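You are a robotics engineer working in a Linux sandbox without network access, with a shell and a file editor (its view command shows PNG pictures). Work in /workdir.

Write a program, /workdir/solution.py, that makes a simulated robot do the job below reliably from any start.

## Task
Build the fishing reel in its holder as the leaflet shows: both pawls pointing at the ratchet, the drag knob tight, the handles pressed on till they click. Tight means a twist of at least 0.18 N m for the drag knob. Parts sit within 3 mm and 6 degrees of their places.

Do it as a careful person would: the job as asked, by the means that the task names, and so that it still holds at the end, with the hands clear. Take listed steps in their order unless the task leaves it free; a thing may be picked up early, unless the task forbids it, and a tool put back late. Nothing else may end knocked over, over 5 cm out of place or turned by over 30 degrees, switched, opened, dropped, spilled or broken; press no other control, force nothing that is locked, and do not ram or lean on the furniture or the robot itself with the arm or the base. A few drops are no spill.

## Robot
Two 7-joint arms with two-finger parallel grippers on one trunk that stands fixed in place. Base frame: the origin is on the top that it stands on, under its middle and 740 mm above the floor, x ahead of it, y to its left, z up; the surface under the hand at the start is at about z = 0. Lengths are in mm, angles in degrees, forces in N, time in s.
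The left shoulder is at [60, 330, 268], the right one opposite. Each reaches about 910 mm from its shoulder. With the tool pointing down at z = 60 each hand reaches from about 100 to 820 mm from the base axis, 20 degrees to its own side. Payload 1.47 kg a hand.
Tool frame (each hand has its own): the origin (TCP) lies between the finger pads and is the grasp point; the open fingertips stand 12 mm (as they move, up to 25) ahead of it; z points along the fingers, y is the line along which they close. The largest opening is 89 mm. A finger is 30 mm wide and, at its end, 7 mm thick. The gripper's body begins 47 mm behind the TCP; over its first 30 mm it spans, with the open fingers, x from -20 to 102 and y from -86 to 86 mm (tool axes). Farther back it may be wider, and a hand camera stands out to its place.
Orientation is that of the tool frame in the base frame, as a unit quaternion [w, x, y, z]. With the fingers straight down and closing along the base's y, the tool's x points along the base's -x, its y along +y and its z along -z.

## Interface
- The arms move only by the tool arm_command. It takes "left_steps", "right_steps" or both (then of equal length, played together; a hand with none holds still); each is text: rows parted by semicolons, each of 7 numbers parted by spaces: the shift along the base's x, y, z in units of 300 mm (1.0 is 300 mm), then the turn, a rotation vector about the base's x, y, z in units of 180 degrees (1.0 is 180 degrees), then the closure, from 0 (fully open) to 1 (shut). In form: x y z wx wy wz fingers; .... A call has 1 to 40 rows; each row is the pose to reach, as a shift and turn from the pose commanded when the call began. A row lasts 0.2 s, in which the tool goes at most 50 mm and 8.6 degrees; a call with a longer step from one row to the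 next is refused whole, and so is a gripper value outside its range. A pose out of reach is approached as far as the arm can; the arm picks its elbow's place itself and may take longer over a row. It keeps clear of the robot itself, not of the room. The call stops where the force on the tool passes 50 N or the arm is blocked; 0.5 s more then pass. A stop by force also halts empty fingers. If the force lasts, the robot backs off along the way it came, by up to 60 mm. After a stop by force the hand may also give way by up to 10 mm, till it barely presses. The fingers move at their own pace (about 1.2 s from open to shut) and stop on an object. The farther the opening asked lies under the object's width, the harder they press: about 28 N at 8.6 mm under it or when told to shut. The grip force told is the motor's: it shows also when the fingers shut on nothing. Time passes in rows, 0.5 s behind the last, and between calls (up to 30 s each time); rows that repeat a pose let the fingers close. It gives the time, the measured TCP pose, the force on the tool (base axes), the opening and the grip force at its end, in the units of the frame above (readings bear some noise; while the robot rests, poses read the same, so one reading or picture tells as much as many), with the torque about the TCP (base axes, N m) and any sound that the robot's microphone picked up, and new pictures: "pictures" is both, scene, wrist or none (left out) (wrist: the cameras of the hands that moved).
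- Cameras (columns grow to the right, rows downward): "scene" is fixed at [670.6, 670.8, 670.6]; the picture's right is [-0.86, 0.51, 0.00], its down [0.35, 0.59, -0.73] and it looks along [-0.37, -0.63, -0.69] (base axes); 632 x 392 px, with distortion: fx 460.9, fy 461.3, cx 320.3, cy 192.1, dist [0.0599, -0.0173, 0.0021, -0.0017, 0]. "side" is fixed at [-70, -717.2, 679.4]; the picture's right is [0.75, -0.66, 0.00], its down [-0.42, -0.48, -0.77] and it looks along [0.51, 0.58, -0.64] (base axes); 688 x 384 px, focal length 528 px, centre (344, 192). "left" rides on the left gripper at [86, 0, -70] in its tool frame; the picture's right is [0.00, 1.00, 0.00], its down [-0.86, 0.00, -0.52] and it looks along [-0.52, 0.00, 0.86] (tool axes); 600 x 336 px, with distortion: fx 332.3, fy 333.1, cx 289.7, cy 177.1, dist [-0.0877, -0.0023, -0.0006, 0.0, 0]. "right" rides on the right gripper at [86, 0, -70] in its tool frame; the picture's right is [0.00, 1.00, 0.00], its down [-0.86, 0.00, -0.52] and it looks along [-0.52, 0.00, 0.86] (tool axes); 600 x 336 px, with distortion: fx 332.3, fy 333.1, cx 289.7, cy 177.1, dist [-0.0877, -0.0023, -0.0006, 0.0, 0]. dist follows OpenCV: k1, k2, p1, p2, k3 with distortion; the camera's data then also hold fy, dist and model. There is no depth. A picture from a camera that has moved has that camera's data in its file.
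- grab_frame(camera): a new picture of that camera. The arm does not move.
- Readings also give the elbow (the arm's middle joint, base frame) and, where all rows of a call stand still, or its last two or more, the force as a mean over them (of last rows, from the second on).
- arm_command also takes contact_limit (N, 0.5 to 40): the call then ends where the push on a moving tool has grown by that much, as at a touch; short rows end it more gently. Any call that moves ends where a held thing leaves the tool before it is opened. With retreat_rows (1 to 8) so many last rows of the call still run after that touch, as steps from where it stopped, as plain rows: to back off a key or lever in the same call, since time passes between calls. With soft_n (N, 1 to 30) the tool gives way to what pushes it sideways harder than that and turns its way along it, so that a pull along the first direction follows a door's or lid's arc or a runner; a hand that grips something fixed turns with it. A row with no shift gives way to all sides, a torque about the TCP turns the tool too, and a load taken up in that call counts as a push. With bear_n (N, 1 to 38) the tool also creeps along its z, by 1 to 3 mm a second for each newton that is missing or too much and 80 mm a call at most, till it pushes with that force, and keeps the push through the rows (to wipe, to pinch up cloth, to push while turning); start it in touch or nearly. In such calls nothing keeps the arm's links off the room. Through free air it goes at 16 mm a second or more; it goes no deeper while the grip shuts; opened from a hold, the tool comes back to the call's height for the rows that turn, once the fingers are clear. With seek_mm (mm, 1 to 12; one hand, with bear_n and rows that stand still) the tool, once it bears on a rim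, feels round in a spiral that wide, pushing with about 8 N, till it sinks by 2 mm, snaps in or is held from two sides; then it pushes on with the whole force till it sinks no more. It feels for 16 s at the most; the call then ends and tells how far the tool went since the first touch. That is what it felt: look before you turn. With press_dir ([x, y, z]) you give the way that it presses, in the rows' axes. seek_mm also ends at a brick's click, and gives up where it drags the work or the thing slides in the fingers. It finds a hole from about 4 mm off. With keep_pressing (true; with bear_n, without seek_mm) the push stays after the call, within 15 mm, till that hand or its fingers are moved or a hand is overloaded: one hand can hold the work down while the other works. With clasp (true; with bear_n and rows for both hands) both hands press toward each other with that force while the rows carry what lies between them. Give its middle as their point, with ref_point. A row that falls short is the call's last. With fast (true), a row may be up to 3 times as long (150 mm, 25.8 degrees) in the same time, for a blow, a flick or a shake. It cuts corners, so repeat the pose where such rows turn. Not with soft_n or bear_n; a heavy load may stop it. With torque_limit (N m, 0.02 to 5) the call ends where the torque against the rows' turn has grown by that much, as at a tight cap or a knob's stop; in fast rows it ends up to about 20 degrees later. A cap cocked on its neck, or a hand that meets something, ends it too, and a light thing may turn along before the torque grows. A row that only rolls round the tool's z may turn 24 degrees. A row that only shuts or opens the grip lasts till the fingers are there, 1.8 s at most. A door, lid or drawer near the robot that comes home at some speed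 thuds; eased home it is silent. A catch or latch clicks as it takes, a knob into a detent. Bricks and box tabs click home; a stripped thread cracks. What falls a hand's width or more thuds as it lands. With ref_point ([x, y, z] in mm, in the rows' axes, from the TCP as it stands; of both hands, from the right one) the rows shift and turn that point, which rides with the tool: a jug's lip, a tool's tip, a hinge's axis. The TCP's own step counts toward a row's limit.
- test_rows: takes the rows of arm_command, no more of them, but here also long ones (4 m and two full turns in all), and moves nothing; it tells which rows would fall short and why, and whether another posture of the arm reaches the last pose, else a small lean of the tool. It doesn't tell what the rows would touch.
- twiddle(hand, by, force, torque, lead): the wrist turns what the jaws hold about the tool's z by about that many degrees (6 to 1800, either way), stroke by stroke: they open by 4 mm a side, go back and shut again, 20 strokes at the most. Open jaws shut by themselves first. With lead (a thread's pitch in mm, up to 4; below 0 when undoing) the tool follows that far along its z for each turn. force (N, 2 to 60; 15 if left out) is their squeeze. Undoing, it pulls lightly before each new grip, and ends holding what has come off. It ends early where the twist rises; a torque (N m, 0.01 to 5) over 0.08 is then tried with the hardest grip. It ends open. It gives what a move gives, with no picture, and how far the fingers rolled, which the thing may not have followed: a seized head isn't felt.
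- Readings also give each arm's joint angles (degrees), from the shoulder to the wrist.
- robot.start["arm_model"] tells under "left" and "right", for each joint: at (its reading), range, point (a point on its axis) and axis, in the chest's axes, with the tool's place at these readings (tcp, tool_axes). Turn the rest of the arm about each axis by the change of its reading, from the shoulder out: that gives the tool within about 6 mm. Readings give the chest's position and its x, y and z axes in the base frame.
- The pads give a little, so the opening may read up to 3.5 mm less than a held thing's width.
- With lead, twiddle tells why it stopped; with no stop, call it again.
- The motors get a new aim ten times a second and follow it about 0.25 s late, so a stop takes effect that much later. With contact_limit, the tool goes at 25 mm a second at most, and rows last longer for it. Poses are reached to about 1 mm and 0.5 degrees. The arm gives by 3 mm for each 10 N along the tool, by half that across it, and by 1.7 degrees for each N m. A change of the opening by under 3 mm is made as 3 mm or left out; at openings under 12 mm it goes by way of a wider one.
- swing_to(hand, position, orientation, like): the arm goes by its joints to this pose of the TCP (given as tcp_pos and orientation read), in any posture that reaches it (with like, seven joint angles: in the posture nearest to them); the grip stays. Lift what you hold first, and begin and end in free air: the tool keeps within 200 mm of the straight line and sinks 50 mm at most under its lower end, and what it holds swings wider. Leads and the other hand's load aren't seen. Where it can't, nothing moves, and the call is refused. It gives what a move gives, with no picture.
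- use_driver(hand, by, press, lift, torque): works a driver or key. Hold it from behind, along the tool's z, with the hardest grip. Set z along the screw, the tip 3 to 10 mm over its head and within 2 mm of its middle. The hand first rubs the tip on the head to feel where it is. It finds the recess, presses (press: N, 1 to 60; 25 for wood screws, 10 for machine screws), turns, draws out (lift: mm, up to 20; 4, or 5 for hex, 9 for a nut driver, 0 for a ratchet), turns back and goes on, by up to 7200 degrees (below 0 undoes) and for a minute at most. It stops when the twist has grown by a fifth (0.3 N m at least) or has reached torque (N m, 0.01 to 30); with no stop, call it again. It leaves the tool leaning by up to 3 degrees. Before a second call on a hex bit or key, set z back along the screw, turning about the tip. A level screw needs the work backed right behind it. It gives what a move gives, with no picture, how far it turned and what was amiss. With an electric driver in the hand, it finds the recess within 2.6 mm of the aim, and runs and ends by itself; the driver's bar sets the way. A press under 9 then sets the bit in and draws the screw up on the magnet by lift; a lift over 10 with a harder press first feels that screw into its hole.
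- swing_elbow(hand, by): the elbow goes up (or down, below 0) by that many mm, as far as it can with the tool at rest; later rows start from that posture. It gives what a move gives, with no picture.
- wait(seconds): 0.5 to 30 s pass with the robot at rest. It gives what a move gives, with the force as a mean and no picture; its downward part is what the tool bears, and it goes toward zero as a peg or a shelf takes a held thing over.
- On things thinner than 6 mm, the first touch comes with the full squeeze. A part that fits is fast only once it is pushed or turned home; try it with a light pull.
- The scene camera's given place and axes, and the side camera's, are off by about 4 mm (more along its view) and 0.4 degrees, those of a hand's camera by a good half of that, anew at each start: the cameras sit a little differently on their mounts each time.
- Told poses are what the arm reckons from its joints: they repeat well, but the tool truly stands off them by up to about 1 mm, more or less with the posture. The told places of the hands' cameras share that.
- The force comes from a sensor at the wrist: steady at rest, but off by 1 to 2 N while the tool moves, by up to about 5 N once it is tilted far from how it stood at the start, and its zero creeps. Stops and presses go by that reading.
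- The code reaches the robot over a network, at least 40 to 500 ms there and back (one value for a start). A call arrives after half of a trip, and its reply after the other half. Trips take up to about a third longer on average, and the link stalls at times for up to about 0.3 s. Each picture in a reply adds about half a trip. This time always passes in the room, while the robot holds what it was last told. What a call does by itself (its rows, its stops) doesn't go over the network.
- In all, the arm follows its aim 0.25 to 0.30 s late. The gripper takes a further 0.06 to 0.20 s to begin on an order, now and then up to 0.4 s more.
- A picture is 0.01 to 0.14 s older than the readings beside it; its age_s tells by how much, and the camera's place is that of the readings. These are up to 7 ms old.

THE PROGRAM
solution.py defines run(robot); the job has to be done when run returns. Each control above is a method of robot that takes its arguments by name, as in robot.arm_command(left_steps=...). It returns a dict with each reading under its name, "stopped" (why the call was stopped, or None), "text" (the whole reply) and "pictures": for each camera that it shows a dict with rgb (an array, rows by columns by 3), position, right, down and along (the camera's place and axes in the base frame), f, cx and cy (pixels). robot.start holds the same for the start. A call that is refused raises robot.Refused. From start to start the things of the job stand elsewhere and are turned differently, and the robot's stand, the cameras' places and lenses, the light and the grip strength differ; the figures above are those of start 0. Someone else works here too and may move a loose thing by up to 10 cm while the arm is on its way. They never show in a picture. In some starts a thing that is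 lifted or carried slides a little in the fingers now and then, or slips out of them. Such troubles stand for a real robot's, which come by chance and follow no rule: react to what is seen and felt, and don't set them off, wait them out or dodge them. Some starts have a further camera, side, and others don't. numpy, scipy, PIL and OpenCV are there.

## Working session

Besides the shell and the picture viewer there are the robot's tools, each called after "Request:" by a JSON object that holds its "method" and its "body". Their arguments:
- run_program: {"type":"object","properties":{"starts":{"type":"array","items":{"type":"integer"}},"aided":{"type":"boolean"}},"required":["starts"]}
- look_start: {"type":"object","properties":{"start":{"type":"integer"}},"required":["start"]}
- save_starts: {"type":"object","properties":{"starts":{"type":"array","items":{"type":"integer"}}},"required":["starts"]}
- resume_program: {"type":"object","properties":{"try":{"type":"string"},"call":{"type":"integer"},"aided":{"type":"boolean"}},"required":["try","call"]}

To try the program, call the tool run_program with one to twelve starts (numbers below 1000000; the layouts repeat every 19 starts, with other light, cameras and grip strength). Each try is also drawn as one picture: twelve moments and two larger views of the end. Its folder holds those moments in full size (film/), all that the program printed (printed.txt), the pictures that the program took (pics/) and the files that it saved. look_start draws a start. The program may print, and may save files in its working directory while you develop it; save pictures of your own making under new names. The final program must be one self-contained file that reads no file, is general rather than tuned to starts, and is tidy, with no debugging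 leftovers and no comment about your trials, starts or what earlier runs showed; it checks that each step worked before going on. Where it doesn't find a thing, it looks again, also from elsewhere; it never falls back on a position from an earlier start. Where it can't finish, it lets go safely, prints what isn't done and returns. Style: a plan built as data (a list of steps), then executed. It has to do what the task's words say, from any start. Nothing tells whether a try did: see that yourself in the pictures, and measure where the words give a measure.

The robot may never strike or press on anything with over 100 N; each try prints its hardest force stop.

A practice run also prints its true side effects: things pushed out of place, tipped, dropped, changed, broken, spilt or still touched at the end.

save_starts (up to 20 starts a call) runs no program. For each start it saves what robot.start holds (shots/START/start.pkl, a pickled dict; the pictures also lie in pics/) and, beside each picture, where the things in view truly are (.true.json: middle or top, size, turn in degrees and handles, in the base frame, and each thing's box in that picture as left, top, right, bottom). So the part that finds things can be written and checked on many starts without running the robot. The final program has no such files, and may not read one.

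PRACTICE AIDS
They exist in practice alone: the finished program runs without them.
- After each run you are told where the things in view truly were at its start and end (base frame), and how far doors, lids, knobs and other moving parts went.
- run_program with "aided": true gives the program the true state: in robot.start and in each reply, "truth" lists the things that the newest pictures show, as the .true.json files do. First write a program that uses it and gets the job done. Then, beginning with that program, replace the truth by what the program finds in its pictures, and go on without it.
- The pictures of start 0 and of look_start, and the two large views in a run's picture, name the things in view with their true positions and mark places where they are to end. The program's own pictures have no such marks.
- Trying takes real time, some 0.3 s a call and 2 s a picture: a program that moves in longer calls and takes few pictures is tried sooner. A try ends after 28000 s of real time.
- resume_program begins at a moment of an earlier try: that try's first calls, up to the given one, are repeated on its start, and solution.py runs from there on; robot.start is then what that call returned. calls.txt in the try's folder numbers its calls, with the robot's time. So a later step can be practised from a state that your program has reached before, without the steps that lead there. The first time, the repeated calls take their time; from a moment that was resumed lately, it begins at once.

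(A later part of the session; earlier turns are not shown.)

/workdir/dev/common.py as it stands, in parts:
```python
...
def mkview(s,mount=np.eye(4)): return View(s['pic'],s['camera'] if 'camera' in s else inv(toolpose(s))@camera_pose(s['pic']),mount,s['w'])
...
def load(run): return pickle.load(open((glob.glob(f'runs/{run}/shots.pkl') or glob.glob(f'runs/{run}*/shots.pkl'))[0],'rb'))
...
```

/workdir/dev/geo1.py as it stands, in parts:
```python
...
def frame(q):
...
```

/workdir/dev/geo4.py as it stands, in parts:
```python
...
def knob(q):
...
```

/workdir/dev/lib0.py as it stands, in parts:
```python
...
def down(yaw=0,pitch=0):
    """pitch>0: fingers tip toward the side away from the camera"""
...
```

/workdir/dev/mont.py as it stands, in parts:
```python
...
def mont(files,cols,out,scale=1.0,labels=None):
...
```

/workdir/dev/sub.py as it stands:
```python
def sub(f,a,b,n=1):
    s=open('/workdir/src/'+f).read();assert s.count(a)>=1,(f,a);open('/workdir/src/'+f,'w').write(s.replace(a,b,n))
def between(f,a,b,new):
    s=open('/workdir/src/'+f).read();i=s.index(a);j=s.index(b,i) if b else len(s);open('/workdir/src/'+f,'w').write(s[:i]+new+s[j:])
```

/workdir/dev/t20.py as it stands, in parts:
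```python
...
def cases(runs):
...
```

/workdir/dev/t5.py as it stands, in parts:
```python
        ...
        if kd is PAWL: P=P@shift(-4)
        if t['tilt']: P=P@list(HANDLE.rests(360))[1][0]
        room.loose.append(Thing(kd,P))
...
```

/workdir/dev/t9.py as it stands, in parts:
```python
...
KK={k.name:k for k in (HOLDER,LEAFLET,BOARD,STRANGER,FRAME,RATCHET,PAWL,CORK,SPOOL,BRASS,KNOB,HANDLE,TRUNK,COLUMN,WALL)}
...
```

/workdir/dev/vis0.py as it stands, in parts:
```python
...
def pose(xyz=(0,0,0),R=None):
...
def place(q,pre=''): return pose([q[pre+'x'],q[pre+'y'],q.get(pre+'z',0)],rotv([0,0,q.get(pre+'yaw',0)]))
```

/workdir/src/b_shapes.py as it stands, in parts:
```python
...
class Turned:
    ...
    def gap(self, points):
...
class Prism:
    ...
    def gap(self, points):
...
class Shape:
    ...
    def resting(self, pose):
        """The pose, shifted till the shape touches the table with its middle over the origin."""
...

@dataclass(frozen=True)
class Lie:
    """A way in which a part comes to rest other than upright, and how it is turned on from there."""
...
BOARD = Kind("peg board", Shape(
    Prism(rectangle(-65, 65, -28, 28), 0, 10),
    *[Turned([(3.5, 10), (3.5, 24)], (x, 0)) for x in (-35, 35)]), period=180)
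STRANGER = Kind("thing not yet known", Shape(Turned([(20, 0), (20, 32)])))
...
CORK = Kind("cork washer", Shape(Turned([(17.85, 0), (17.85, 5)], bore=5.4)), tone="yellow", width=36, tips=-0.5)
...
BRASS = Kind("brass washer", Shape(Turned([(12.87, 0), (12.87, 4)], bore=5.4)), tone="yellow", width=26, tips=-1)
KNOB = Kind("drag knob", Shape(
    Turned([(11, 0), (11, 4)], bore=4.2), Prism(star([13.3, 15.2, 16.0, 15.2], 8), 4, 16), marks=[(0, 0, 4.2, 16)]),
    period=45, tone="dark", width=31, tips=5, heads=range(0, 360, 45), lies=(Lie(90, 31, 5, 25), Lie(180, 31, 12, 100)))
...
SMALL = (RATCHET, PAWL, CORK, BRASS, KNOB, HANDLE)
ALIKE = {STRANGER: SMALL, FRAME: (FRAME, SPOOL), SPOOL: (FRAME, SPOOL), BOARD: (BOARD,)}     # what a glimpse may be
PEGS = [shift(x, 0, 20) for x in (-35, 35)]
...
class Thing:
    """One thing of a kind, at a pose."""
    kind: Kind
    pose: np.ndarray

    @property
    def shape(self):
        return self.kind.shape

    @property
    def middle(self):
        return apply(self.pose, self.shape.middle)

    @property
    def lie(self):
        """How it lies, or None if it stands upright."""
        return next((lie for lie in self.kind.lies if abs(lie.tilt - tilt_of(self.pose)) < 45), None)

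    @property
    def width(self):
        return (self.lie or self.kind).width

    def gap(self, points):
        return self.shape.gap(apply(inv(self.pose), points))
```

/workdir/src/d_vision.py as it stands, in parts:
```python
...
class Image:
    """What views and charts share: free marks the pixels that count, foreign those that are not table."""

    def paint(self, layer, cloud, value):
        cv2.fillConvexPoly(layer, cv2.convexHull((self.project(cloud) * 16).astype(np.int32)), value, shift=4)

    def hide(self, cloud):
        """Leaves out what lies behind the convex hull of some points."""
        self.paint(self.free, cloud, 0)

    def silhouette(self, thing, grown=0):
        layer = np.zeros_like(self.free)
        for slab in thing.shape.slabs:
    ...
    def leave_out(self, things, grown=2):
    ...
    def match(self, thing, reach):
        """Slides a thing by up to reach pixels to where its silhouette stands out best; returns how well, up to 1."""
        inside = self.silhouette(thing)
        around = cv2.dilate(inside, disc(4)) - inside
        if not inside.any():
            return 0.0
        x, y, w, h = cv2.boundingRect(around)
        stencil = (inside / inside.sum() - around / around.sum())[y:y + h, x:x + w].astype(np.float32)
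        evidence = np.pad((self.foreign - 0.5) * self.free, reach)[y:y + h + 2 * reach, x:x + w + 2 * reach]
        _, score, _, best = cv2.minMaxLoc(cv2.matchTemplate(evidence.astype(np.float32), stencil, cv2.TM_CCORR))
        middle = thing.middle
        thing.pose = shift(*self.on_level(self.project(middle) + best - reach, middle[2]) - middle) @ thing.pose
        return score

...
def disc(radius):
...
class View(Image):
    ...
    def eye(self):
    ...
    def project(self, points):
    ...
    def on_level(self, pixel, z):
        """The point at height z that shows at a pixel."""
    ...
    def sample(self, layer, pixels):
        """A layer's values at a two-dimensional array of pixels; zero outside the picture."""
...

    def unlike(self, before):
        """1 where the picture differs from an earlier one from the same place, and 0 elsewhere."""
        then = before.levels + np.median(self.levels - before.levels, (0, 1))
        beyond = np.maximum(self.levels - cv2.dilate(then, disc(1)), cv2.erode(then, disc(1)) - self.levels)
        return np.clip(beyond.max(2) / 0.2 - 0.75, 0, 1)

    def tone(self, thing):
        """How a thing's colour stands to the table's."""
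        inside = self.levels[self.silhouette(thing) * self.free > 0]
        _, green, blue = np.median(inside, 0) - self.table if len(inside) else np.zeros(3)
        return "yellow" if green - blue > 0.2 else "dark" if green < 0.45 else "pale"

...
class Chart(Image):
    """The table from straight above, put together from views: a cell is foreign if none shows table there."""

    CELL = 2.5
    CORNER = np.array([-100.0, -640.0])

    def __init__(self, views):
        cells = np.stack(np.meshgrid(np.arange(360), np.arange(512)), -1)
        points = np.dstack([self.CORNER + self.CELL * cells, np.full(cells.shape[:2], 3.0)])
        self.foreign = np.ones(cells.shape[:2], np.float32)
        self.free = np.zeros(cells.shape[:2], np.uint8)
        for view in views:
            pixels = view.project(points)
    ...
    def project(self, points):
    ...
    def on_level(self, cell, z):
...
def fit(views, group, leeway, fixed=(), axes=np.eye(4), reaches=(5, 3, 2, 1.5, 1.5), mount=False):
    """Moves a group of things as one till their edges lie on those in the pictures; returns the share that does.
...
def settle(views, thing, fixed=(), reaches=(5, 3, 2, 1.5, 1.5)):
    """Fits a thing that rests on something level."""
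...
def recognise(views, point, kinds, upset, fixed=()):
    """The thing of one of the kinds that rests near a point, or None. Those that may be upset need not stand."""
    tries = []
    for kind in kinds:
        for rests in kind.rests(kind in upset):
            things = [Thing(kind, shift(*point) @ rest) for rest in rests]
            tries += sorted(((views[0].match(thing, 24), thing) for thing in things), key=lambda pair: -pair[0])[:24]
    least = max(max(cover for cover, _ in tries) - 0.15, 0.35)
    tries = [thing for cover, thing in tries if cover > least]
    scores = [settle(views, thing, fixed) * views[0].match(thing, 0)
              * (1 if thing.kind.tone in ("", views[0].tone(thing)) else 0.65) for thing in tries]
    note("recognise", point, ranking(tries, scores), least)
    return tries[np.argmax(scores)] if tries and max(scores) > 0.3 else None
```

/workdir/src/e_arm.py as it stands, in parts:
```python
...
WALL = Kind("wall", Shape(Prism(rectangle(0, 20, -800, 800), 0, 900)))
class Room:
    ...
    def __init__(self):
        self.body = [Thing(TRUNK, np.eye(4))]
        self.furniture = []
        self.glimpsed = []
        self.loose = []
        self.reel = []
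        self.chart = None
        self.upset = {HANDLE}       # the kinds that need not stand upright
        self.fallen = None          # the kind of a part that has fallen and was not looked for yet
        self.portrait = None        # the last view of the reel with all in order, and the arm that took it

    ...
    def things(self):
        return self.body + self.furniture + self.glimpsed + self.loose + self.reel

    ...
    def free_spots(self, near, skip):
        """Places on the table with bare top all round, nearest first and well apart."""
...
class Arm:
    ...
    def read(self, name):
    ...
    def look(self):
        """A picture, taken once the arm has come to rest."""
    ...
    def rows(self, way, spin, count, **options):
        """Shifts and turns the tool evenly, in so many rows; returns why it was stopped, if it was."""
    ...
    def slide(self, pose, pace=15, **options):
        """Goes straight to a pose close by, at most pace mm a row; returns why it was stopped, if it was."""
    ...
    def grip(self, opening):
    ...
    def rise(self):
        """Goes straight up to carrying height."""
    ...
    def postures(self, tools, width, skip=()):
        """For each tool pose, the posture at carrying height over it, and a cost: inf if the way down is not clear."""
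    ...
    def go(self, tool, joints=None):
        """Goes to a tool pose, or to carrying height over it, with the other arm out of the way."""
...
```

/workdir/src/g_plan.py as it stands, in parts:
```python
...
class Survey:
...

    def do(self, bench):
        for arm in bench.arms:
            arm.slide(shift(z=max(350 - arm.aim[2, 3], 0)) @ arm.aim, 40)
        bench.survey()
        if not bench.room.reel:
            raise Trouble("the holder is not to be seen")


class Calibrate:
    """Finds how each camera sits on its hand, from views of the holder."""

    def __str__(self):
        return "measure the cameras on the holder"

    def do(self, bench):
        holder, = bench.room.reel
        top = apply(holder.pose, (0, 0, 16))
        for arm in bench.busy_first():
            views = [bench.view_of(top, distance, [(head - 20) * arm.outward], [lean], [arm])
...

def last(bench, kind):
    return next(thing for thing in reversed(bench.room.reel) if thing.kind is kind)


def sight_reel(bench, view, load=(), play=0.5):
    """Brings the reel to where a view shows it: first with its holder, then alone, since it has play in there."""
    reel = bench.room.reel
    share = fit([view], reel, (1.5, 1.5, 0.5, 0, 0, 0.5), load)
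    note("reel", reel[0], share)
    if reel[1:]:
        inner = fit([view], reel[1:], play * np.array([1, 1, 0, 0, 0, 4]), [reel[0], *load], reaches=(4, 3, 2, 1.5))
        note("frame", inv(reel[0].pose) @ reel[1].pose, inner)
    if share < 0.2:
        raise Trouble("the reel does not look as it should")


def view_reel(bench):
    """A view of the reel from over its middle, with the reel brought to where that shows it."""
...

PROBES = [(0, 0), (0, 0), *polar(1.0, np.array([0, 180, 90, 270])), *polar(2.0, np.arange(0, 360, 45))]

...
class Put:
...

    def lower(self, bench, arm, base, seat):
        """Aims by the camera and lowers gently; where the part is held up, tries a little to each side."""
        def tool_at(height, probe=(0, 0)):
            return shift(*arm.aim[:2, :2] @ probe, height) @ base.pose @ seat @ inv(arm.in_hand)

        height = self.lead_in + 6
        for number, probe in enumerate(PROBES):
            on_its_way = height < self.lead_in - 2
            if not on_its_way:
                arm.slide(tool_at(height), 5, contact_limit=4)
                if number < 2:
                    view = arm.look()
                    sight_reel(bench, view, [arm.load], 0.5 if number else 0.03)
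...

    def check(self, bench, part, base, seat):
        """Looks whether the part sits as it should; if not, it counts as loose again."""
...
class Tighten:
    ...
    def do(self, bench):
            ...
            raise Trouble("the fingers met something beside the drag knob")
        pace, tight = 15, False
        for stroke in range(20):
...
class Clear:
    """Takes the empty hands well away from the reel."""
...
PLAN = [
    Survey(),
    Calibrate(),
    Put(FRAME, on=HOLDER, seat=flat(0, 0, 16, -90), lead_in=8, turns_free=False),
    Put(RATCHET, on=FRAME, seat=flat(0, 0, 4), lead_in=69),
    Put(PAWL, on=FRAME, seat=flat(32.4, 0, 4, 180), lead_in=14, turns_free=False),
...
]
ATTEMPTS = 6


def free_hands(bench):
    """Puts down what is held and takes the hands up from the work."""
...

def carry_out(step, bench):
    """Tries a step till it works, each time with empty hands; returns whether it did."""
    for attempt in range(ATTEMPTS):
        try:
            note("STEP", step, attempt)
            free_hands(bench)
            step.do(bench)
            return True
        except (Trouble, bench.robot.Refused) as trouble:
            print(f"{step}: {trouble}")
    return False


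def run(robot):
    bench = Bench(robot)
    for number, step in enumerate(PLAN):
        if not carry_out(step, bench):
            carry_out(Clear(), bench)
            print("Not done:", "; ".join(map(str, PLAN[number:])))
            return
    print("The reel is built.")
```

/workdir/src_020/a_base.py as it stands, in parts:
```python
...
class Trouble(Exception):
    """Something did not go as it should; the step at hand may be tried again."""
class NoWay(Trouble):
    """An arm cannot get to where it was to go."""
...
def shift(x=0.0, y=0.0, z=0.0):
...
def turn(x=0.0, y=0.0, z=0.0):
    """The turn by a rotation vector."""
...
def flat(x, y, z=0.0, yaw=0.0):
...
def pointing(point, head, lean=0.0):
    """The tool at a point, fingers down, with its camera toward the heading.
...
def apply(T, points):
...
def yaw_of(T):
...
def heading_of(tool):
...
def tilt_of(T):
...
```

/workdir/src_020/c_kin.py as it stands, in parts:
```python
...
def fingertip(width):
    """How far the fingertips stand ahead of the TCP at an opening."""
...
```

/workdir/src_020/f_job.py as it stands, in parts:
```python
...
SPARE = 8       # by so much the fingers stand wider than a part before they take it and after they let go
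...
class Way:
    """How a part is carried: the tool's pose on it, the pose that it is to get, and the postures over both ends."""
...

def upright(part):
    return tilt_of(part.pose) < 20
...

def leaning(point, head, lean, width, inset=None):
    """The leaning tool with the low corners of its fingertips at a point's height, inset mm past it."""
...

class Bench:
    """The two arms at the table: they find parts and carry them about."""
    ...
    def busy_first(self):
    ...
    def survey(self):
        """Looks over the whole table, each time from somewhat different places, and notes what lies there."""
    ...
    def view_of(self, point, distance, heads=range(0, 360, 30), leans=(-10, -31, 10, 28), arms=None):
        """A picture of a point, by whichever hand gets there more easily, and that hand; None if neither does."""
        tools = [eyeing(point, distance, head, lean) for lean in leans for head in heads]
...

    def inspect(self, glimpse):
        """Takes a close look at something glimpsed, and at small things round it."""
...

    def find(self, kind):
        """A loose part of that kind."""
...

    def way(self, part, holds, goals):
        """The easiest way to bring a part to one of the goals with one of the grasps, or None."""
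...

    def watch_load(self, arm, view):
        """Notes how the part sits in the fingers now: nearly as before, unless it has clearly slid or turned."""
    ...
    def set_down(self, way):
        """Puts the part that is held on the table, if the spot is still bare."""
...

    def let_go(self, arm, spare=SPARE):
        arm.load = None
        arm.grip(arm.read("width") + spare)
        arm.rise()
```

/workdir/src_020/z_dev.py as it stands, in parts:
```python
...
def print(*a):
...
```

View /tmp/m.png

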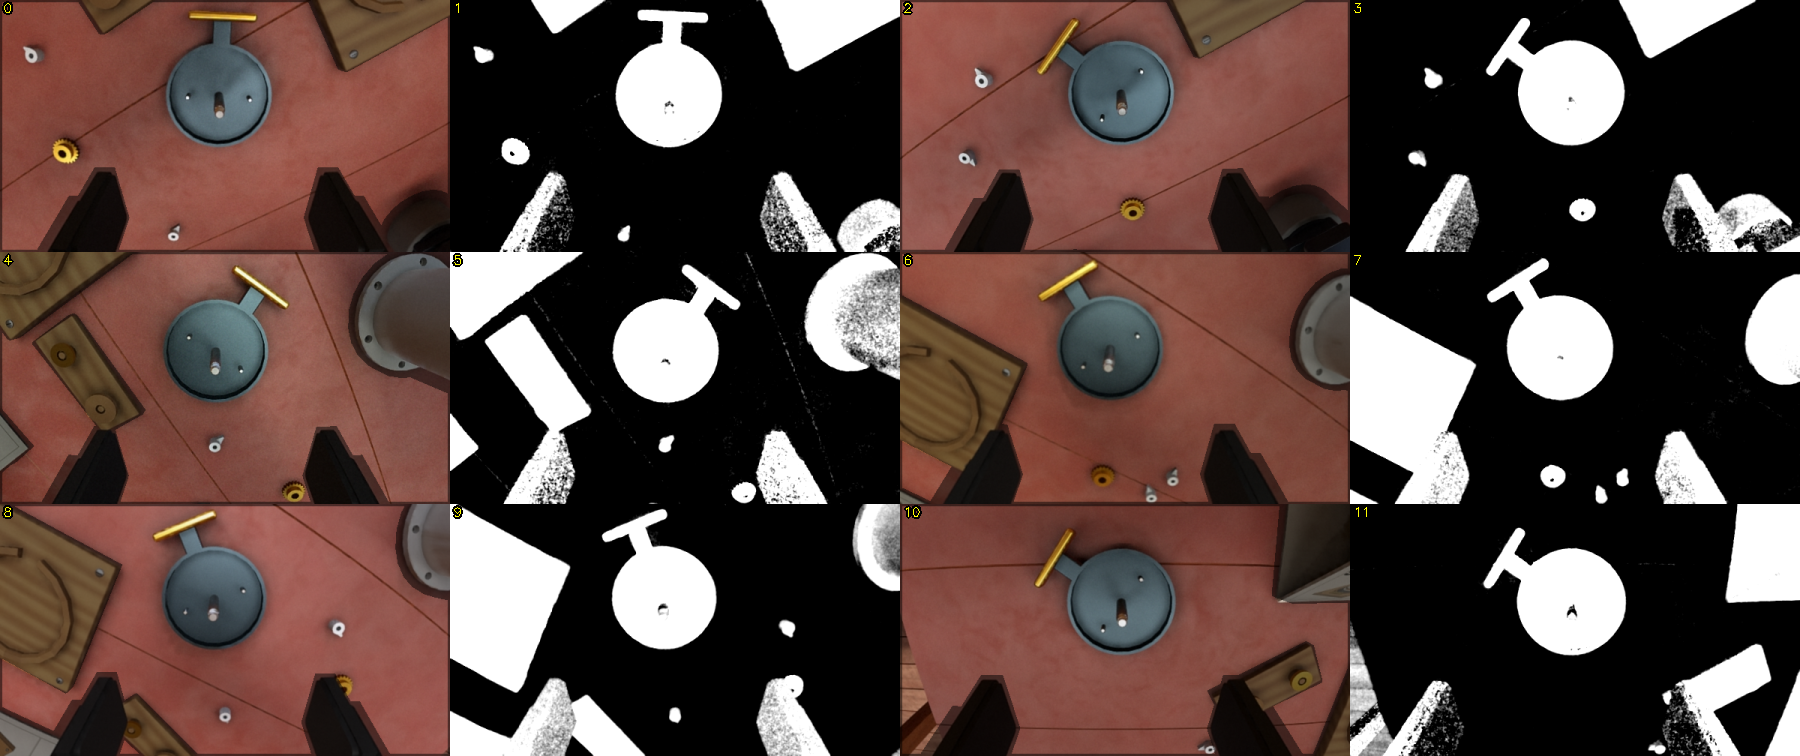

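```bash
cd /workdir && python3 - <<'EOF'
exec(open('dev/sub.py').read())
sub('d_vision.py','around = cv2.dilate(inside, disc(4)) - inside','around = cv2.dilate(inside, disc(self.BLUR + 4)) - cv2.dilate(inside, disc(self.BLUR))')
sub('d_vision.py','''that are not table."""
''','''that are not table."""

    BLUR = 2    # by so many pixels things show larger than they are
''')
sub('d_vision.py','''    CELL = 2.5
''','''    BLUR = 0
    CELL = 2.5
''')
EOF
python3 /tmp/v2.py; python3 dev/t21.py 020
```

```text
020_start10 57.6 glimpse [54] 85 84 82 81 76 80 89 77 80 82 83 85 85 85 85 85 85 85 85 85 85 85 85 85 86 85 85 85 85 85 85 85 85 85 85 85
020_start16 -74.6 glimpse [108] 82 83 84 84 84 87 87 85 82 80 79 97 81 78 83 84 86 86 86 86 86 87 87 87 87 87 87 86 86 86 86 86 86 86 84 83
020_start18 -62.8 glimpse [-66] 86 85 85 85 85 85 85 85 85 85 85 85 86 86 86 86 86 86 86 85 85 85 85 85 85 84 83 81 77 82 88 77 79 82 84 86
020_start3 -30.3 glimpse [-30] 81 83 84 85 85 85 84 85 85 86 86 86 86 86 86 86 86 85 85 85 85 85 85 85 85 85 85 86 86 83 81 79 77 93 79 78
020_start4 134.0 glimpse [-36] 82 84 84 84 84 84 84 84 84 85 85 85 85 85 85 85 85 84 84 84 84 84 84 84 84 84 84 85 83 81 79 76 91 78 77 80
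020_start9 -36.1 glimpse [144] 85 85 84 85 85 85 85 85 85 85 83 82 80 77 87 85 77 81 83 83 85 85 85 85 85 85 85 85 85 85 85 85 85 85 85 85
020_start0 30 drag knob 16.1 -> ratchet 12 0.47
020_start16 20 frame -74.6 -> frame 111 0.71
020_start18 31 drag knob 28.4 -> ratchet 10 0.49
020_start4 20 frame 134.0 -> frame -39 0.63
020_start9 20 frame -36.1 -> frame 144 0.67
frame 13 [0.63 0.64 0.8 ] margin 0.4 Counter({'dark': 13})
drag knob 29 [0.57 0.59 0.74] margin 0.43 Counter({'dark': 29})
pawl 54 [0.35 0.37 0.82] margin 0.35 Counter({'pale': 52, 'dark': 2})
ratchet 14 [0.43 0.47 0.64] margin 0.15 Counter({'yellow': 14})
BOB 32 [0.2  0.21 0.26] margin 0.0 Counter({'pale': 32})
spool 9 [0.76 0.78 0.84] margin 0.55 Counter({'pale': 9})
handle 24 [0.61 0.65 0.82] margin 0.09 Counter({'pale': 24})
101.61094498634338
```

```bash
cd /workdir && cat > /tmp/v3.py <<'EOF'
exec(open('dev/t20.py').read().rsplit('if __name__',1)[0])
exec('def ranking'+open('src/z_dev.py').read().split('def ranking')[1].split('def print')[0])
R={}
def note(*a): R['a']=a
D=collections.defaultdict(list)
for run,s,i,pt,m in cases(['019','020']):
    if not m: continue
    n,x,y,z,yaw,t,sc=m[0]
    if float(x)>560 and float(y)>390 or n not in('pawl','handle','drag knob') or n=='drag knob' and float(sc)<.45: continue
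    v=mkview(s,s['mount']);th=Thing(KK[n],flat(float(x),float(y),float(z),float(yaw))@turn(y=float(t)))
    D[n].append((np.median(v.levels[v.silhouette(th)*v.free>0],0)-v.table)[1])
    if n=='pawl' and (float(sc)<.5 or i%7==0):
        recognise([v],np.r_[pt[:2],0],[PAWL],{PAWL});print(run,i,[(round(tilt_of(t.pose)),round(float(s),2)) for t,s in R['a'][2]])
for k,v in D.items(): print(k,np.sort(v)[[0,1,2,3,-2,-1]])
EOF
python3 /tmp/v3.py; ls runs | grep 014; grep -l "slipped" runs/*/log.txt
```

```text
020_start0 28 [(0, 0.66), (180, 0.6), (90, 0.37)]
020_start0 28 [(0, 0.72), (180, 0.6), (90, 0.42)]
020_start10 61 [(90, 0.62), (180, 0.45), (90, 0.45), (0, 0.44)]
020_start10 69 [(90, 0.82), (180, 0.49), (0, 0.48), (90, 0.3)]
020_start10 77 [(90, 0.86), (0, 0.49), (180, 0.47), (90, 0.29)]
020_start10 99 [(90, 0.61), (90, 0.37), (180, 0.37), (0, 0.35)]
020_start10 113 [(90, 0.63), (180, 0.38), (90, 0.38), (0, 0.37)]
020_start10 128 [(90, 0.65), (90, 0.39), (180, 0.38), (0, 0.38)]
020_start10 142 [(90, 0.66), (90, 0.42), (180, 0.4), (0, 0.39)]
020_start12 28 [(0, 0.76), (180, 0.7), (90, 0.41)]
020_start16 28 [(0, 0.56), (90, 0.51), (180, 0.28)]
020_start6 70 [(0, 0.77), (180, 0.72), (90, 0.53)]
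020_start6 133 [(0, 0.77), (180, 0.72), (90, 0.57)]
020_start6 182 [(0, 0.69), (180, 0.67), (90, 0.4)]
020_start7 42 [(0, 0.69), (180, 0.64), (90, 0.39)]
020_start8 28 [(0, 0.76), (180, 0.64), (90, 0.54)]
drag knob [-0.14 -0.1  -0.09 -0.09  0.08  0.09]
pawl [0.37 0.43 0.44 0.47 0.82 0.85]
handle [0.5  0.51 0.51 0.54 1.04 1.06]
014_start0
014_start1
014_start4
014_start5
runs/016_start14/log.txt
runs/020_start10/log.txt
runs/020_start6/log.txt
```

```bash
cd /workdir && cat > /tmp/e3.py <<'EOF'
exec(open('dev/sub.py').read())
sub('d_vision.py','green < 0.45','green < 0.25');sub('d_vision.py','max(scores) > 0.3 ','max(scores) > 0.34 ')
sub('b_shapes.py','''    @property
    def lie(self):''','''    @property
    def bottom(self):
        return apply(self.pose, self.shape.cloud)[:, 2].min()

    @property
    def lie(self):''')
f='f_job.py'
between(f,'def upright(part):','def leaning(','''def facing(part):
    """The heading from a part's bottom to its top if it lies on its side, and else that of its x axis."""
    axis = part.pose[:, 2 if 45 < tilt_of(part.pose) < 135 else 0]
    return np.degrees(np.arctan2(axis[1], axis[0]))


''')
between(f,'def leaning(','class Bench','''def leaning(point, head, lean, width):
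    """The leaning tool with the low corners of its fingertips at a point's height, a little past it."""
    side = np.sign(lean)
    past = side * 85 / max(abs(lean), 6)
    return flat(*point, head) @ pointing((past, 0, 0), 0, lean) @ shift(-15 * side, 0, -fingertip(width))


def grasps(part, leans=(0,)):
    """Tool poses on a part, in its own frame: across its axis, and straight down or at other leans."""
    kind = part.kind
    if part.lie:
        point = np.r_[part.middle[:2], part.bottom + 2]
        return [inv(part.pose) @ leaning(point, facing(part) + head, lean, part.width)
                for head in (0, 180) for lean in leans]
    heads, tips = kind.heads, kind.tips
    if any(leans) and kind.round_from:
        heads, tips = range(0, 360, 15), kind.round_from
    return [leaning((0, 0, tips), head, lean, kind.width) for head in heads for lean in leans]


def grasps_to_turn(part):
    """Tool poses on a lying part that lean far enough to turn it toward upright with the fingers clear of the table."""
    point, tip = apply(part.pose, (0, 0, part.lie.reach)), fingertip(part.width)
    heads = np.arange(180, 540, max(part.kind.period, 30)) if part.lie.tilt == 180 else [180]
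    holds = [inv(part.pose) @ pointing(point, facing(part) + head, -lean)
             @ shift(max(15 - (point[2] - part.bottom - 1.8) / np.sin(np.radians(lean)), 0), 0, -tip)
             for head in heads for lean in (58, 50, 65)]
    return [grasp for grasp in holds if apply(turned_on(part, grasp) @ grasp, (15, 0, tip))[2] > 1]


def turned_on(part, grasp):
    """The pose over the origin in which a lying part is let go, once the hand has leant over with it."""
    return part.shape.resting(part.pose @ grasp @ turn(y=part.lie.then - tilt_of(part.pose)) @ inv(grasp))


''')
sub(f,'''        """A picture of a point, by whichever hand gets there more easily, and that hand; None if neither does."""''','''        """A view of a point, by whichever hand gets there more easily; None if neither does."""''')
between(f,'    def inspect(','    def find(','''    def view_reel(self, arm=None, guests=()):
        """A view of the reel from over its middle, with the reel brought to where that shows it, and the arm used."""
        holder, arm = self.room.reel[0], arm or self.busy_first()[0]
        view = self.view_of(apply(holder.pose, (0, 0, 40)), 215, [yaw_of(holder.pose)], [-12], [arm])
        if not view:
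            raise NoWay("the reel cannot be looked at")
        self.sight_reel(view, guests)
        return view, arm

    def sight_reel(self, view, guests=(), play=0.5):
        """Brings the reel to where a view shows it: first with its holder, then alone, since it has play in there."""
        reel = self.room.reel
        share = fit([view], reel, (1.5, 1.5, 0.5, 0, 0, 0.5), guests)
        note("reel", reel[0], share)
        if reel[1:]:
            inner = fit([view], reel[1:], play * np.array([1, 1, 0, 0, 0, 4]), [reel[0], *guests], reaches=(4, 3, 2, 1.5))
            note("frame", inv(reel[0].pose) @ reel[1].pose, inner)
        if share < 0.2:
            raise Trouble("the reel does not look as it should")

    def last(self, kind):
        return next(thing for thing in reversed(self.room.reel) if thing.kind is kind)

    def identify(self, view, point, kinds):
        """The thing near a point, or None. What may be upside down is looked at from the side as well."""
        room = self.room
        found = recognise([view], point, kinds, room.upset, room.reel)
        if found and found.kind in room.upset and any(lie.tilt == 180 for lie in found.kind.lies):
            aside = self.view_of(found.middle, 160, leans=(20, 28, 10))
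            if aside:
                found = recognise([view, aside], point, [found.kind], room.upset, room.reel) or found
        return found

    def inspect(self, glimpse):
        """Takes a close look at something glimpsed, and at small things round it."""
        room = self.room
        view = self.view_of(glimpse.middle, 240)
        near = [glimpse] + [thing for thing in room.glimpsed if thing.kind is STRANGER and thing is not glimpse
                            and view and norm(view.project(thing.middle) - view.centre) < 130]
        for thing in near:
            found = None
            if view:
                view.leave_out([other for other in room.things if other.kind not in (STRANGER, WALL) and other is not thing])
                found = self.identify(view, thing.middle * (1, 1, 0), ALIKE[thing.kind])
            room.glimpsed.remove(thing)
            if found or not view or view.sample(view.foreign, view.project(thing.middle)[None, None]) > 0.5:
                room.loose.append(found or Thing(STRANGER, thing.pose))
            if found and found.kind is BOARD:
                for peg in PEGS:
                    washers = [Thing(kind, found.pose @ peg) for kind in (CORK, BRASS)]
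                    scores = [settle([view], washer) for washer in washers]
                    note("peg", scores)
                    if max(scores) > 0.35:
                        room.loose.append(washers[np.argmax(scores)])

    def seek_fallen(self):
        """Looks for a part that has fallen: on the reel and its holder, and else all over the table."""
        room = self.room
        room.upset.add(room.fallen)
        stray = room.portrait and room.fallen in SMALL and self.stray_on_reel(room.fallen)
        if stray:
            room.loose.insert(0, stray)
        else:
            self.survey()
        room.fallen = None

    def stray_on_reel(self, kind):
        """The part that lies where the reel looks most unlike it did, or None."""
        before, arm = self.room.portrait
        view, _ = self.view_reel(arm)
        view.foreign = view.unlike(before) * view.silhouette(self.room.reel[0], 15)
        changed = cv2.morphologyEx((view.foreign > 0.5).astype(np.uint8), cv2.MORPH_CLOSE, disc(3))
        _, _, stats, middles = cv2.connectedComponentsWithStats(changed)
        for label in np.argsort(-stats[:, cv2.CC_STAT_AREA])[1:3]:
            for thing in reversed(self.room.reel):
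                point = view.on_level(middles[label], thing.pose[2, 3] + thing.kind.floor + 6) - (0, 0, 6)
                if thing.kind.floor and thing.gap(point - (0, 0, 1)) < 0 and stats[label, cv2.CC_STAT_AREA] > 120:
                    stray = self.identify(view, point, [kind])
                    if stray:
                        return stray
        return None

''')
between(f,'    def way(self','    def watch_load','''    def way(self, part, holds, goals_for):
        """The easiest way to bring a part, with one of the grasps, to one of the goals for that grasp; or None."""
        width = part.width + SPARE
        options = []
        for arm in self.arms if holds else ():
            starts, costs = arm.postures([part.pose @ grasp for grasp in holds], width, [part])
            costs += norm(part.middle - arm.chain.shoulder) / 5
            pairs = []
            for rank, i in enumerate(np.argsort(costs)):
                if costs[i] < np.inf and (rank < 4 or len(pairs) < 200):
                    pairs += [(i, goal) for goal in goals_for(holds[i])]
            if pairs:
                ends, more = arm.postures([goal @ holds[i] for i, goal in pairs], width, [part])
                options += [(costs[i] + cost + abs(end[6] - starts[i, 6]) / 20, Way(arm, part, holds[i], goal, starts[i], end))
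                            for (i, goal), end, cost in zip(pairs, ends, more) if cost < np.inf]
        return min(options, key=lambda option: option[0])[1] if options else None

    def way_for(self, part, goals):
        """The way to one of the goals if the part stands, or to a free spot where it is turned on if it lies."""
        if not part.lie:
            return self.way(part, grasps(part), lambda grasp: goals)
        places = [flat(*spot, yaw) for spot in self.room.free_spots(part.middle, part) for yaw in range(0, 360, 30)]
        return self.way(part, grasps_to_turn(part), lambda grasp: np.reshape(places, (-1, 4, 4)) @ turned_on(part, grasp))

    def fetch(self, kind, goals):
        """Takes a part that can go to one of the goals; it is stood up or put somewhere handier first if need be."""
        for _ in range(6):
            part = self.find(kind)
            way = self.way_for(part, goals)
            ready = way and not part.lie
            way = way or self.way_aside(part, goals)
            self.pick(way)
            if ready:
                return way
            self.set_down(way)
        raise Trouble(f"the {kind.name} could not be made ready")

    def way_aside(self, part, goals):
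        """A way to a free spot from which the part can be taken further."""
        lies = part.pose
        places = []
        for spot in self.room.free_spots((part.middle + self.room.reel[0].middle) / 2, part)[:3]:
            for yaw in range(0, 360, 45):
                part.pose = flat(*spot, yaw) @ part.shape.resting(lies)
                places += [part.pose] if self.way_for(part, goals[::3]) else []
        part.pose = lies
        for leans in ((0,), (0, -15, 15), (-25, 25, -35, 35, -50)):
            way = self.way(part, grasps(part, leans), lambda grasp: places)
            if way:
                return way
        self.room.loose.remove(part)
        for arm in self.arms:
            arm.refused.clear()
        raise Trouble(f"the {part.kind.name} is out of reach")

    def pick(self, way):
        """Takes a part, aiming by the camera on the way down."""
        arm, part, room = way.arm, way.part, self.room
        arm.rise()
        arm.grip(part.width + SPARE)
        arm.go(part.pose @ way.grasp, way.start)
        room.loose.remove(part)
        for height in (40, 6):
            share = settle([arm.look()], part, room.reel, (7, 5, 3, 2, 1.5, 1.5))
            note("pick look", part, share)
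            if share < 0.36:
                raise Trouble(f"the {part.kind.name} is no longer where it was")
            if arm.slide(shift(z=height) @ part.pose @ way.grasp, 5, contact_limit=4):
                raise Trouble(f"the fingers met something over the {part.kind.name}")
        arm.slide(part.pose @ way.grasp, 1.5, contact_limit=3)
        short = norm((inv(arm.tool) @ part.pose @ way.grasp)[:3, 3])
        if short > 2.5:
            raise Trouble(f"the fingers met something beside the {part.kind.name}")
        arm.grip(0)
        note("gripped", arm.read("width"), short, arm.read("ft_force"))
        if abs(arm.read("width") - part.width) > 2.5:
            arm.grip(max(part.width, arm.read("width")) + SPARE)
            room.upset.add(part.kind)
            raise Trouble(f"the {part.kind.name} is not in the fingers as it should be")
        in_hand = inv(arm.tool) @ part.pose
        arm.load, arm.in_hand = part, shift(y=-apply(in_hand, part.shape.middle)[1]) @ in_hand
        arm.taken_as, arm.snapped = Thing(part.kind, part.pose), False
        room.chart.bare[room.chart.silhouette(part, 3) > 0] = 1
        arm.rise()
        self.watch_load(arm, arm.look())

''')
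between(f,'    def let_go(',None,'''    def let_go(self, arm, spare=SPARE):
        arm.load = None
        arm.grip(arm.read("width") + spare)
        arm.rise()

    def put_away(self, arm, anywhere):
        """Lays the part that is held down as it lay before: on a free spot, or else gently on what is under the hand."""
        part, grasp = arm.load, inv(arm.in_hand)
        goals = [flat(*spot, yaw) @ part.shape.resting(arm.taken_as.pose)
                 for spot in self.room.free_spots(part.middle, part) for yaw in range(0, 360, 45)]
        if goals and not anywhere:
            ends, costs = arm.postures([goal @ grasp for goal in goals], arm.taken_as.width + SPARE)
            costs += [norm(goal[:2, 3] - part.middle[:2]) / 10 for goal in goals]
            if costs.min() < np.inf:
                self.set_down(Way(arm, part, grasp, goals[costs.argmin()], None, ends[costs.argmin()]))
                return
        arm.slide(shift(z=-part.bottom - 3) @ arm.aim, 3, contact_limit=2.5)
        self.room.fallen = part.kind
        self.let_go(arm)


''')
f='g_plan.py'
between(f,'def last(bench','PROBES =','')
s=open('src/'+f).read().replace('last(bench, ','bench.last(').replace('sight_reel(bench, ','bench.sight_reel(');open('src/'+f,'w').write(s)
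between(f,'''    def do(self, bench):
        base = bench.last(self.on)''','    def lower(','''    def do(self, bench):
        room, base = bench.room, bench.last(self.on)
        if room.fallen and self.sits(bench, base, self.seat):
            return
        if room.fallen:
            bench.seek_fallen()
        yaws = range(0, 360, 15 if self.turns_free else self.kind.period)
        way = bench.fetch(self.kind, [base.pose @ self.seat @ turn(z=yaw) for yaw in yaws])
        arm, seat = way.arm, inv(base.pose) @ way.goal
        arm.go(way.goal @ way.grasp, way.end)
        bench.watch_load(arm, arm.look())
        self.lower(bench, arm, base, seat)
        room.fallen = self.kind
        bench.let_go(arm, 6)
        if not self.sits(bench, base, seat):
            raise Trouble(f"the {self.kind.name} does not sit as it should")

''')
between(f,'    def check(self','@dataclass\nclass Tighten','''    def sits(self, bench, base, seat):
        """Looks whether a part sits there as it should. If it is askew it counts as loose, and if it is absent as fallen."""
        room, kind = bench.room, self.kind
        with room.minding(Thing(kind, base.pose @ seat)) as expected:
            view, arm = bench.view_reel(guests=[expected])
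        goal = base.pose @ seat
        tries = [Thing(kind, goal @ turn(z=yaw)) for yaw in kind.yaws(30)]
        shares = np.array([fit([view], [thing], (0.5, 0.5, 1, 0, 0, 8 * bool(kind.period)), room.reel) for thing in tries])
        shares[1:] -= 0 if self.turns_free else 0.06
        part = tries[shares.argmax()]
        error = inv(goal) @ part.pose
        note("check", part, shares.max(), error[:3, 3], yaw_of(error), shares)
        if shares.max() < 0.36:
            return False
        room.fallen = None
        if norm(error[:2, 3]) > 2 or error[2, 3] > self.slack + 1 or (not self.turns_free and abs(yaw_of(error)) > 3):
            room.loose.insert(0, part)
            return False
        part.pose = goal @ flat(*error[:2, 3], 0, yaw_of(error))
        room.reel.append(part)
        room.portrait = view, arm
        return True


''')
sub(f,'''        with room.minding(Thing(kind, base.pose @ seat)) as expected:
            view, arm = bench.view_reel(guests=[expected])
''','''        room.expected = [Thing(kind, base.pose @ seat)]
        view, arm = bench.view_reel()
        room.expected = []
''')
sub('f_job.py','def view_reel(self, arm=None, guests=()):','def view_reel(self, arm=None):');sub('f_job.py','self.sight_reel(view, guests)','self.sight_reel(view, self.room.expected)')
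sub('e_arm.py','''        self.reel = []
''','''        self.reel = []
        self.expected = []          # the part that should be on the reel now, till a look shows whether it is
''');sub('e_arm.py','self.loose + self.reel','self.loose + self.reel + self.expected')
between(f,'        pace, tight = 15, False','@dataclass\nclass Press','''        tight = False
        for _ in range(20):
            tight = self.turn_once(arm, start)
            if tight:
                arm.rows((0, 0, 0), (0, 0, 3), 2)
                break
            arm.grip(KNOB.width + 12)
            back = self.turned(arm, start)
            arm.rows(start[:3, 3] - arm.aim[:3, 3], (0, 0, back), max(np.ceil(back / 23), 1))
        bench.let_go(arm, 12)
        if not tight:
            raise Trouble("the drag knob does not get tight")
        knob.pose = flat(*apply(frame.pose, (0, 0, self.seat)), heading_of(arm.aim))
        view, _ = bench.room.portrait = bench.view_reel()
        seen = Thing(KNOB, knob.pose)
        share = fit([view], [seen], (0.3, 0.3, 3, 0, 0, 8), [thing for thing in bench.room.reel if thing is not knob])
        note("knob", share, (inv(frame.pose) @ seen.pose)[:3, 3])
        if share < 0.36 or seen.bottom - knob.bottom > 2.8:
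            raise Trouble("the drag knob is stuck short of the washer")

    @staticmethod
    def turned(arm, start):
        return (heading_of(start) - heading_of(arm.aim) + 30) % 360 - 30

    def turn_once(self, arm, start):
        """Grips the knob and turns it by one stroke, in small steps while it resists; returns whether it is tight."""
        zero = arm.read("wrist_torque")[2]
        arm.grip(0)
        wary = 0
        while self.turned(arm, start) < self.stroke - 3:
            angle = 3 if wary > 0 else self.stroke - self.turned(arm, start)
            stopped = arm.rows((0, 0, -angle / 360 * self.pitch), (0, 0, -angle), max(np.ceil(angle / 15), 2),
                               torque_limit=0.3 if wary > 0 else 0.07)
            twist = abs(arm.read("wrist_torque")[2] - zero)
            note("turn", self.turned(arm, start), twist, bool(stopped), arm.read("wrist_torque")[2], arm.read("ft_force"))
            if twist >= self.torque:
                return True
            wary = 8 if stopped or twist > 0.08 else wary - 1
        return False


''')
between(f,'def free_hands(',None,'''def carry_out(step, bench):
    """Tries a step till it works, each time with empty hands; returns whether it did."""
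    for arm in bench.arms:
        arm.refused.clear()
    for left in range(ATTEMPTS, 0, -1):
        try:
            note("STEP", step, ATTEMPTS - left)
            for arm in bench.arms:
                arm.rise()
                if arm.load:
                    bench.put_away(arm, anywhere=left <= 2 and isinstance(step, Clear))
            step.do(bench)
            return True
        except Exception as trouble:
            note(*[] if isinstance(trouble, Trouble) else [traceback.format_exc()])
            print(f"{step}: {trouble}")
    return False


def run(robot):
    bench = Bench(robot)
    for number, step in enumerate(PLAN):
        if not carry_out(step, bench):
            carry_out(Clear(), bench)
            print("Not done:", "; ".join(map(str, PLAN[number:])))
            return
    print("The reel is built.")
''')
sub(f,'ATTEMPTS = 6','ATTEMPTS = 8')
EOF
python3 /tmp/e3.py && dev/build.sh && grep -n "upright\|axis_of\|settle(" src/*.py | grep -v '"""\|#' ; sed -i 's/list(HANDLE.rests(360))\[1\]\[0\]/list(HANDLE.rests(True))[1][0]/' dev/t5.py; python3 dev/t5.py 1 8 18
```

```text
1667 solution.py
src/d_vision.py:253:def settle(views, thing, fixed=(), reaches=(5, 3, 2, 1.5, 1.5)):
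src/d_vision.py:267:    scores = [settle(views, thing, fixed) * views[0].match(thing, 0)
src/f_job.py:177:                    scores = [settle([view], washer) for washer in washers]
src/f_job.py:289:            share = settle([arm.look()], part, room.reel, (7, 5, 3, 2, 1.5, 1.5))Traceback (most recent call last):
  File "/workdir/dev/t5.py", line 25, in <module>
    p=[t for t in room.loose if t.kind is st.kind][0];base=last(b,st.on)
                                                           ^^^^
NameError: name 'last' is not defined. Did you mean: 'list'?
```

```bash
cd /workdir && sed -i 's/last(b,st.on)/b.last(st.on)/' dev/t5.py && python3 dev/t5.py 1 8 18 & cd /workdir && cat > dev/t22.py <<'EOF'
exec(open('dev/t9.py').read().split("if __name__")[0])
import collections
exec('def ranking'+open('src/z_dev.py').read().split('def ranking')[1].split('def print')[0])
R={}
def note(*a): R['a']=a
D=collections.defaultdict(list);ims=[]
for k in (7,8,12,3,15):
    run=f'020_start{k}';S=load(run);idx=[int(l.split()[1][1:]) for l in open(f'runs/{run}/log.txt') if ' check ' in l]
    for a,b in zip(idx,idx[1:]):
        reel=[Thing(KK[n],p) for n,p in S[b]['reel']];part=reel.pop();v=mkview(S[a],S[a]['mount'])
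        fit([v],reel,(1.5,1.5,.5,0,0,.5))
        sh=max(fit([v],[Thing(part.kind,reel[0].pose@inv(S[b]['reel'][0][1])@part.pose@turn(z=y))],(.5,.5,1,0,0,8*bool(part.kind.period)),reel) for y in part.kind.yaws(30))
        D['empty '+part.kind.name].append(sh)
        if S[a]['side']==S[b]['side'] and part.kind in(PAWL,RATCHET,BRASS,HANDLE,CORK):
            w=mkview(S[b],S[b]['mount']);w.foreign=w.unlike(v)*w.silhouette(reel[0],15)
            changed=cv2.morphologyEx((w.foreign>.5).astype(np.uint8),cv2.MORPH_CLOSE,disc(3))
            _,_,st,mid=cv2.connectedComponentsWithStats(changed);o=np.argsort(-st[:,4])
            if len(o)<2: D['stray '+part.kind.name].append(-1);continue
            pt=w.on_level(mid[o[1]],part.pose[2,3]+6)-(0,0,6);r=recognise([w],pt,[part.kind],{part.kind},reel)
            D['stray '+part.kind.name].append(R['a'][2][0][1] if R['a'][2] else 0);D['err '+part.kind.name].append(norm(r.pose[:3,3]-part.pose[:3,3]) if r else -1)
            if k in(7,8): ims.append(cv2.cvtColor((w.foreign*255).astype(np.uint8),cv2.COLOR_GRAY2BGR)[:260,150:450])
for k,v in sorted(D.items()): print(k,np.array(v))
mont(ims,6,'/tmp/m.png',1)
EOF
python3 dev/t22.py; wait
```

```text
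1 730 fra:l0/0r11 rat:l42/0r11 paw:l0/0r11 paw:l3/0r11 cor:l0/0r11 spo:r3/0r11 bra:l0/0r11 dra:l0/0r11 han:rF71/4r22 han:r111/1r11 4
8 732 fra:l0/0r11 rat:r0/0r21 paw:lF121/0r11 paw:l28/0r11 cor:l0/0r11 spo:rF52/0r11 bra:l0/0r11 dra:r0/0r11 han:r0/0r11 han:r0/0r11ASIDE0 9
18 775 fra:r0/0r11 rat:l9/0r11 paw:l4/0r11 paw:l0/16r11 cor:l0/0r11 spo:rF82/0r12 bra:l0/0r11 dra:r0/0r11 han:l2/5r12 han:rF119/0r12 5
empty brass washer [0.37 0.33 0.34 0.34 0.3 ]
empty cork washer [0.28 0.28 0.27 0.22 0.22]
empty drag knob [0.23 0.24 0.25 0.2  0.19]
empty handle [0.11 0.09 0.11 0.05 0.08 0.07 0.1  0.08 0.1 ]
empty pawl [0.08 0.12 0.04 0.09 0.1  0.19 0.07 0.12 0.07 0.08]
empty ratchet [0.07 0.1  0.12 0.07 0.05]
empty spool [0.17 0.2  0.21 0.17 0.17 0.88]
err brass washer [0.75]
err cork washer [ 0.4  -1.    0.59  1.2   1.15]
err handle [ 1.07 -1.   -1.   -1.   -1.    0.05]
err pawl [-1.    0.14 -1.    0.24  0.1   0.24  0.49 -1.  ]
err ratchet [-1.    0.18  0.75]
stray brass washer [0.64]
stray cork washer [0.45 0.07 0.52 0.46 0.41]
stray handle [0.4  0.12 0.19 0.11 0.18 0.44]
stray pawl [0.   0.6  0.   0.56 0.58 0.55 0.51 0.08]
stray ratchet [0.   0.56 0.46]
```

View /tmp/m.png

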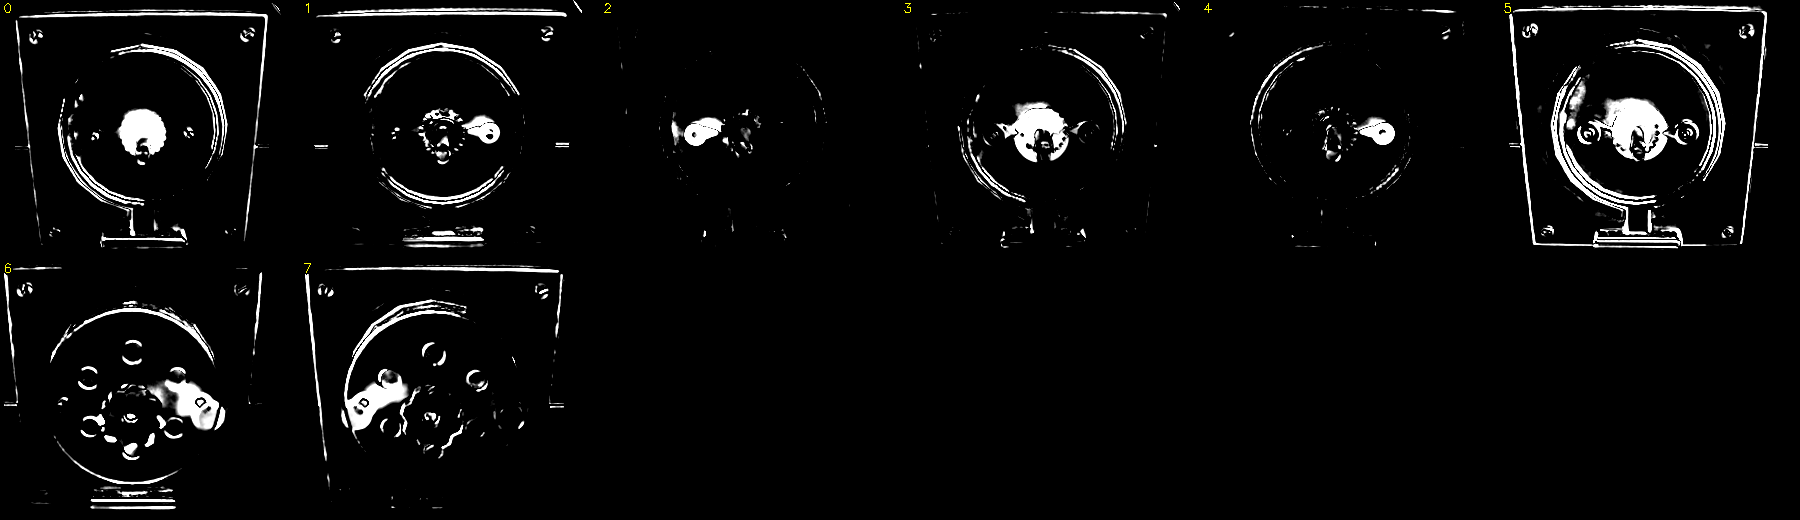

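```bash
cd /workdir && grep -H "check spool" runs/020*/log.txt | cut -c1-150; python3 - <<'EOF'
exec(open('dev/sub.py').read())
between('d_vision.py','    def unlike(self','    def tone(','''    def unlike(self, before, point):
        """1 in patches round a point where the picture differs from an earlier one from nearly the same place."""
        moved = np.c_[np.eye(2), self.project(point) - before.project(point)]
        then = cv2.warpAffine(before.levels, moved, self.free.shape[::-1], borderMode=cv2.BORDER_REPLICATE)
        then += np.median(self.levels - then, (0, 1))
        change = np.clip(np.abs(self.levels - then).max(2) / 0.2 - 1, 0, 1)
        return cv2.morphologyEx(cv2.morphologyEx(change, cv2.MORPH_OPEN, disc(2)), cv2.MORPH_CLOSE, disc(4))

''')
sub('f_job.py','''        view.foreign = view.unlike(before) * view.silhouette(self.room.reel[0], 15)
        changed = cv2.morphologyEx((view.foreign > 0.5).astype(np.uint8), cv2.MORPH_CLOSE, disc(3))
        _, _, stats, middles = cv2.connectedComponentsWithStats(changed)''','''        view.foreign = view.unlike(before, self.room.reel[-1].middle) * view.silhouette(self.room.reel[0], 15)
        _, _, stats, middles = cv2.connectedComponentsWithStats((view.foreign > 0.5).astype(np.uint8))''')
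sub('g_plan.py','shares.max() < 0.36','shares.max() < 0.42')
EOF
sed -i 's/w.unlike(v)/w.unlike(v,reel[-1].middle)/; s/changed=cv2.morphologyEx((w.foreign>.5).astype(np.uint8),cv2.MORPH_CLOSE,disc(3))/changed=(w.foreign>.5).astype(np.uint8)/' dev/t22.py; python3 dev/t22.py | grep -v empty
```

```text
runs/020_start0/log.txt: 518.6 #80 c356 check spool[374.85 -49.14 37.25 y-90.5 t0.0] 0.81 [-0.03 -0.08 -0.35] -0.06
runs/020_start12/log.txt: 439.9 #60 c277 check spool[375.10 -50.32 36.90 y-90.0 t0.0] 0.89 [ 0.02 -0.02 -0.37] 0.18
runs/020_start15/log.txt: 418.6 #60 c276 check spool[375.79 -150.73 37.11 y95.1 t0.0] 0.88 [-0.   -0.02 -0.61] 5.70
runs/020_start15/log.txt: 458.7 #66 c305 check spool[375.68 -151.09 36.81 y89.9 t0.0] 0.91 [-0.    0.04 -0.55] 0.32
runs/020_start16/log.txt: 533.2 #67 c346 check spool[376.63 -49.49 36.93 y-91.4 t0.0] 0.88 [ 0.01 -0.06 -0.54] -0.00
runs/020_start18/log.txt: 645.0 #78 c350 check spool[374.23 49.67 36.83 y-90.2 t0.0] 0.89 [-0.02 -0.13 -0.68] -0.12
runs/020_start3/log.txt: 504.4 #76 c338 check spool[375.81 -50.71 36.99 y90.5 t0.0] 0.93 [ 0.    0.04 -0.46] -0.07
runs/020_start7/log.txt: 553.4 #75 c332 check spool[375.02 -50.58 36.94 y-90.5 t0.0] 0.93 [ 0.01 -0.06 -0.48] -0.12
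runs/020_start8/log.txt: 578.2 #61 c304 check spool[326.15 -99.69 37.07 y-89.5 t0.0] 0.88 [-0.   -0.02 -0.29] -0.04
err brass washer [0.75]
err cork washer [0.4  0.9  0.59 1.19 1.15]
err handle [1.07 0.98 0.51 0.49 0.44 0.05]
err pawl [0.67 0.1  0.43 0.24 0.14 0.24 0.51 0.96]
err ratchet [0.74 0.18 0.74]
stray brass washer [0.66]
stray cork washer [0.5  0.5  0.53 0.48 0.48]
stray handle [0.47 0.49 0.56 0.51 0.53 0.52]
stray pawl [0.65 0.61 0.71 0.67 0.63 0.65 0.59 0.75]
stray ratchet [0.53 0.55 0.47]
```

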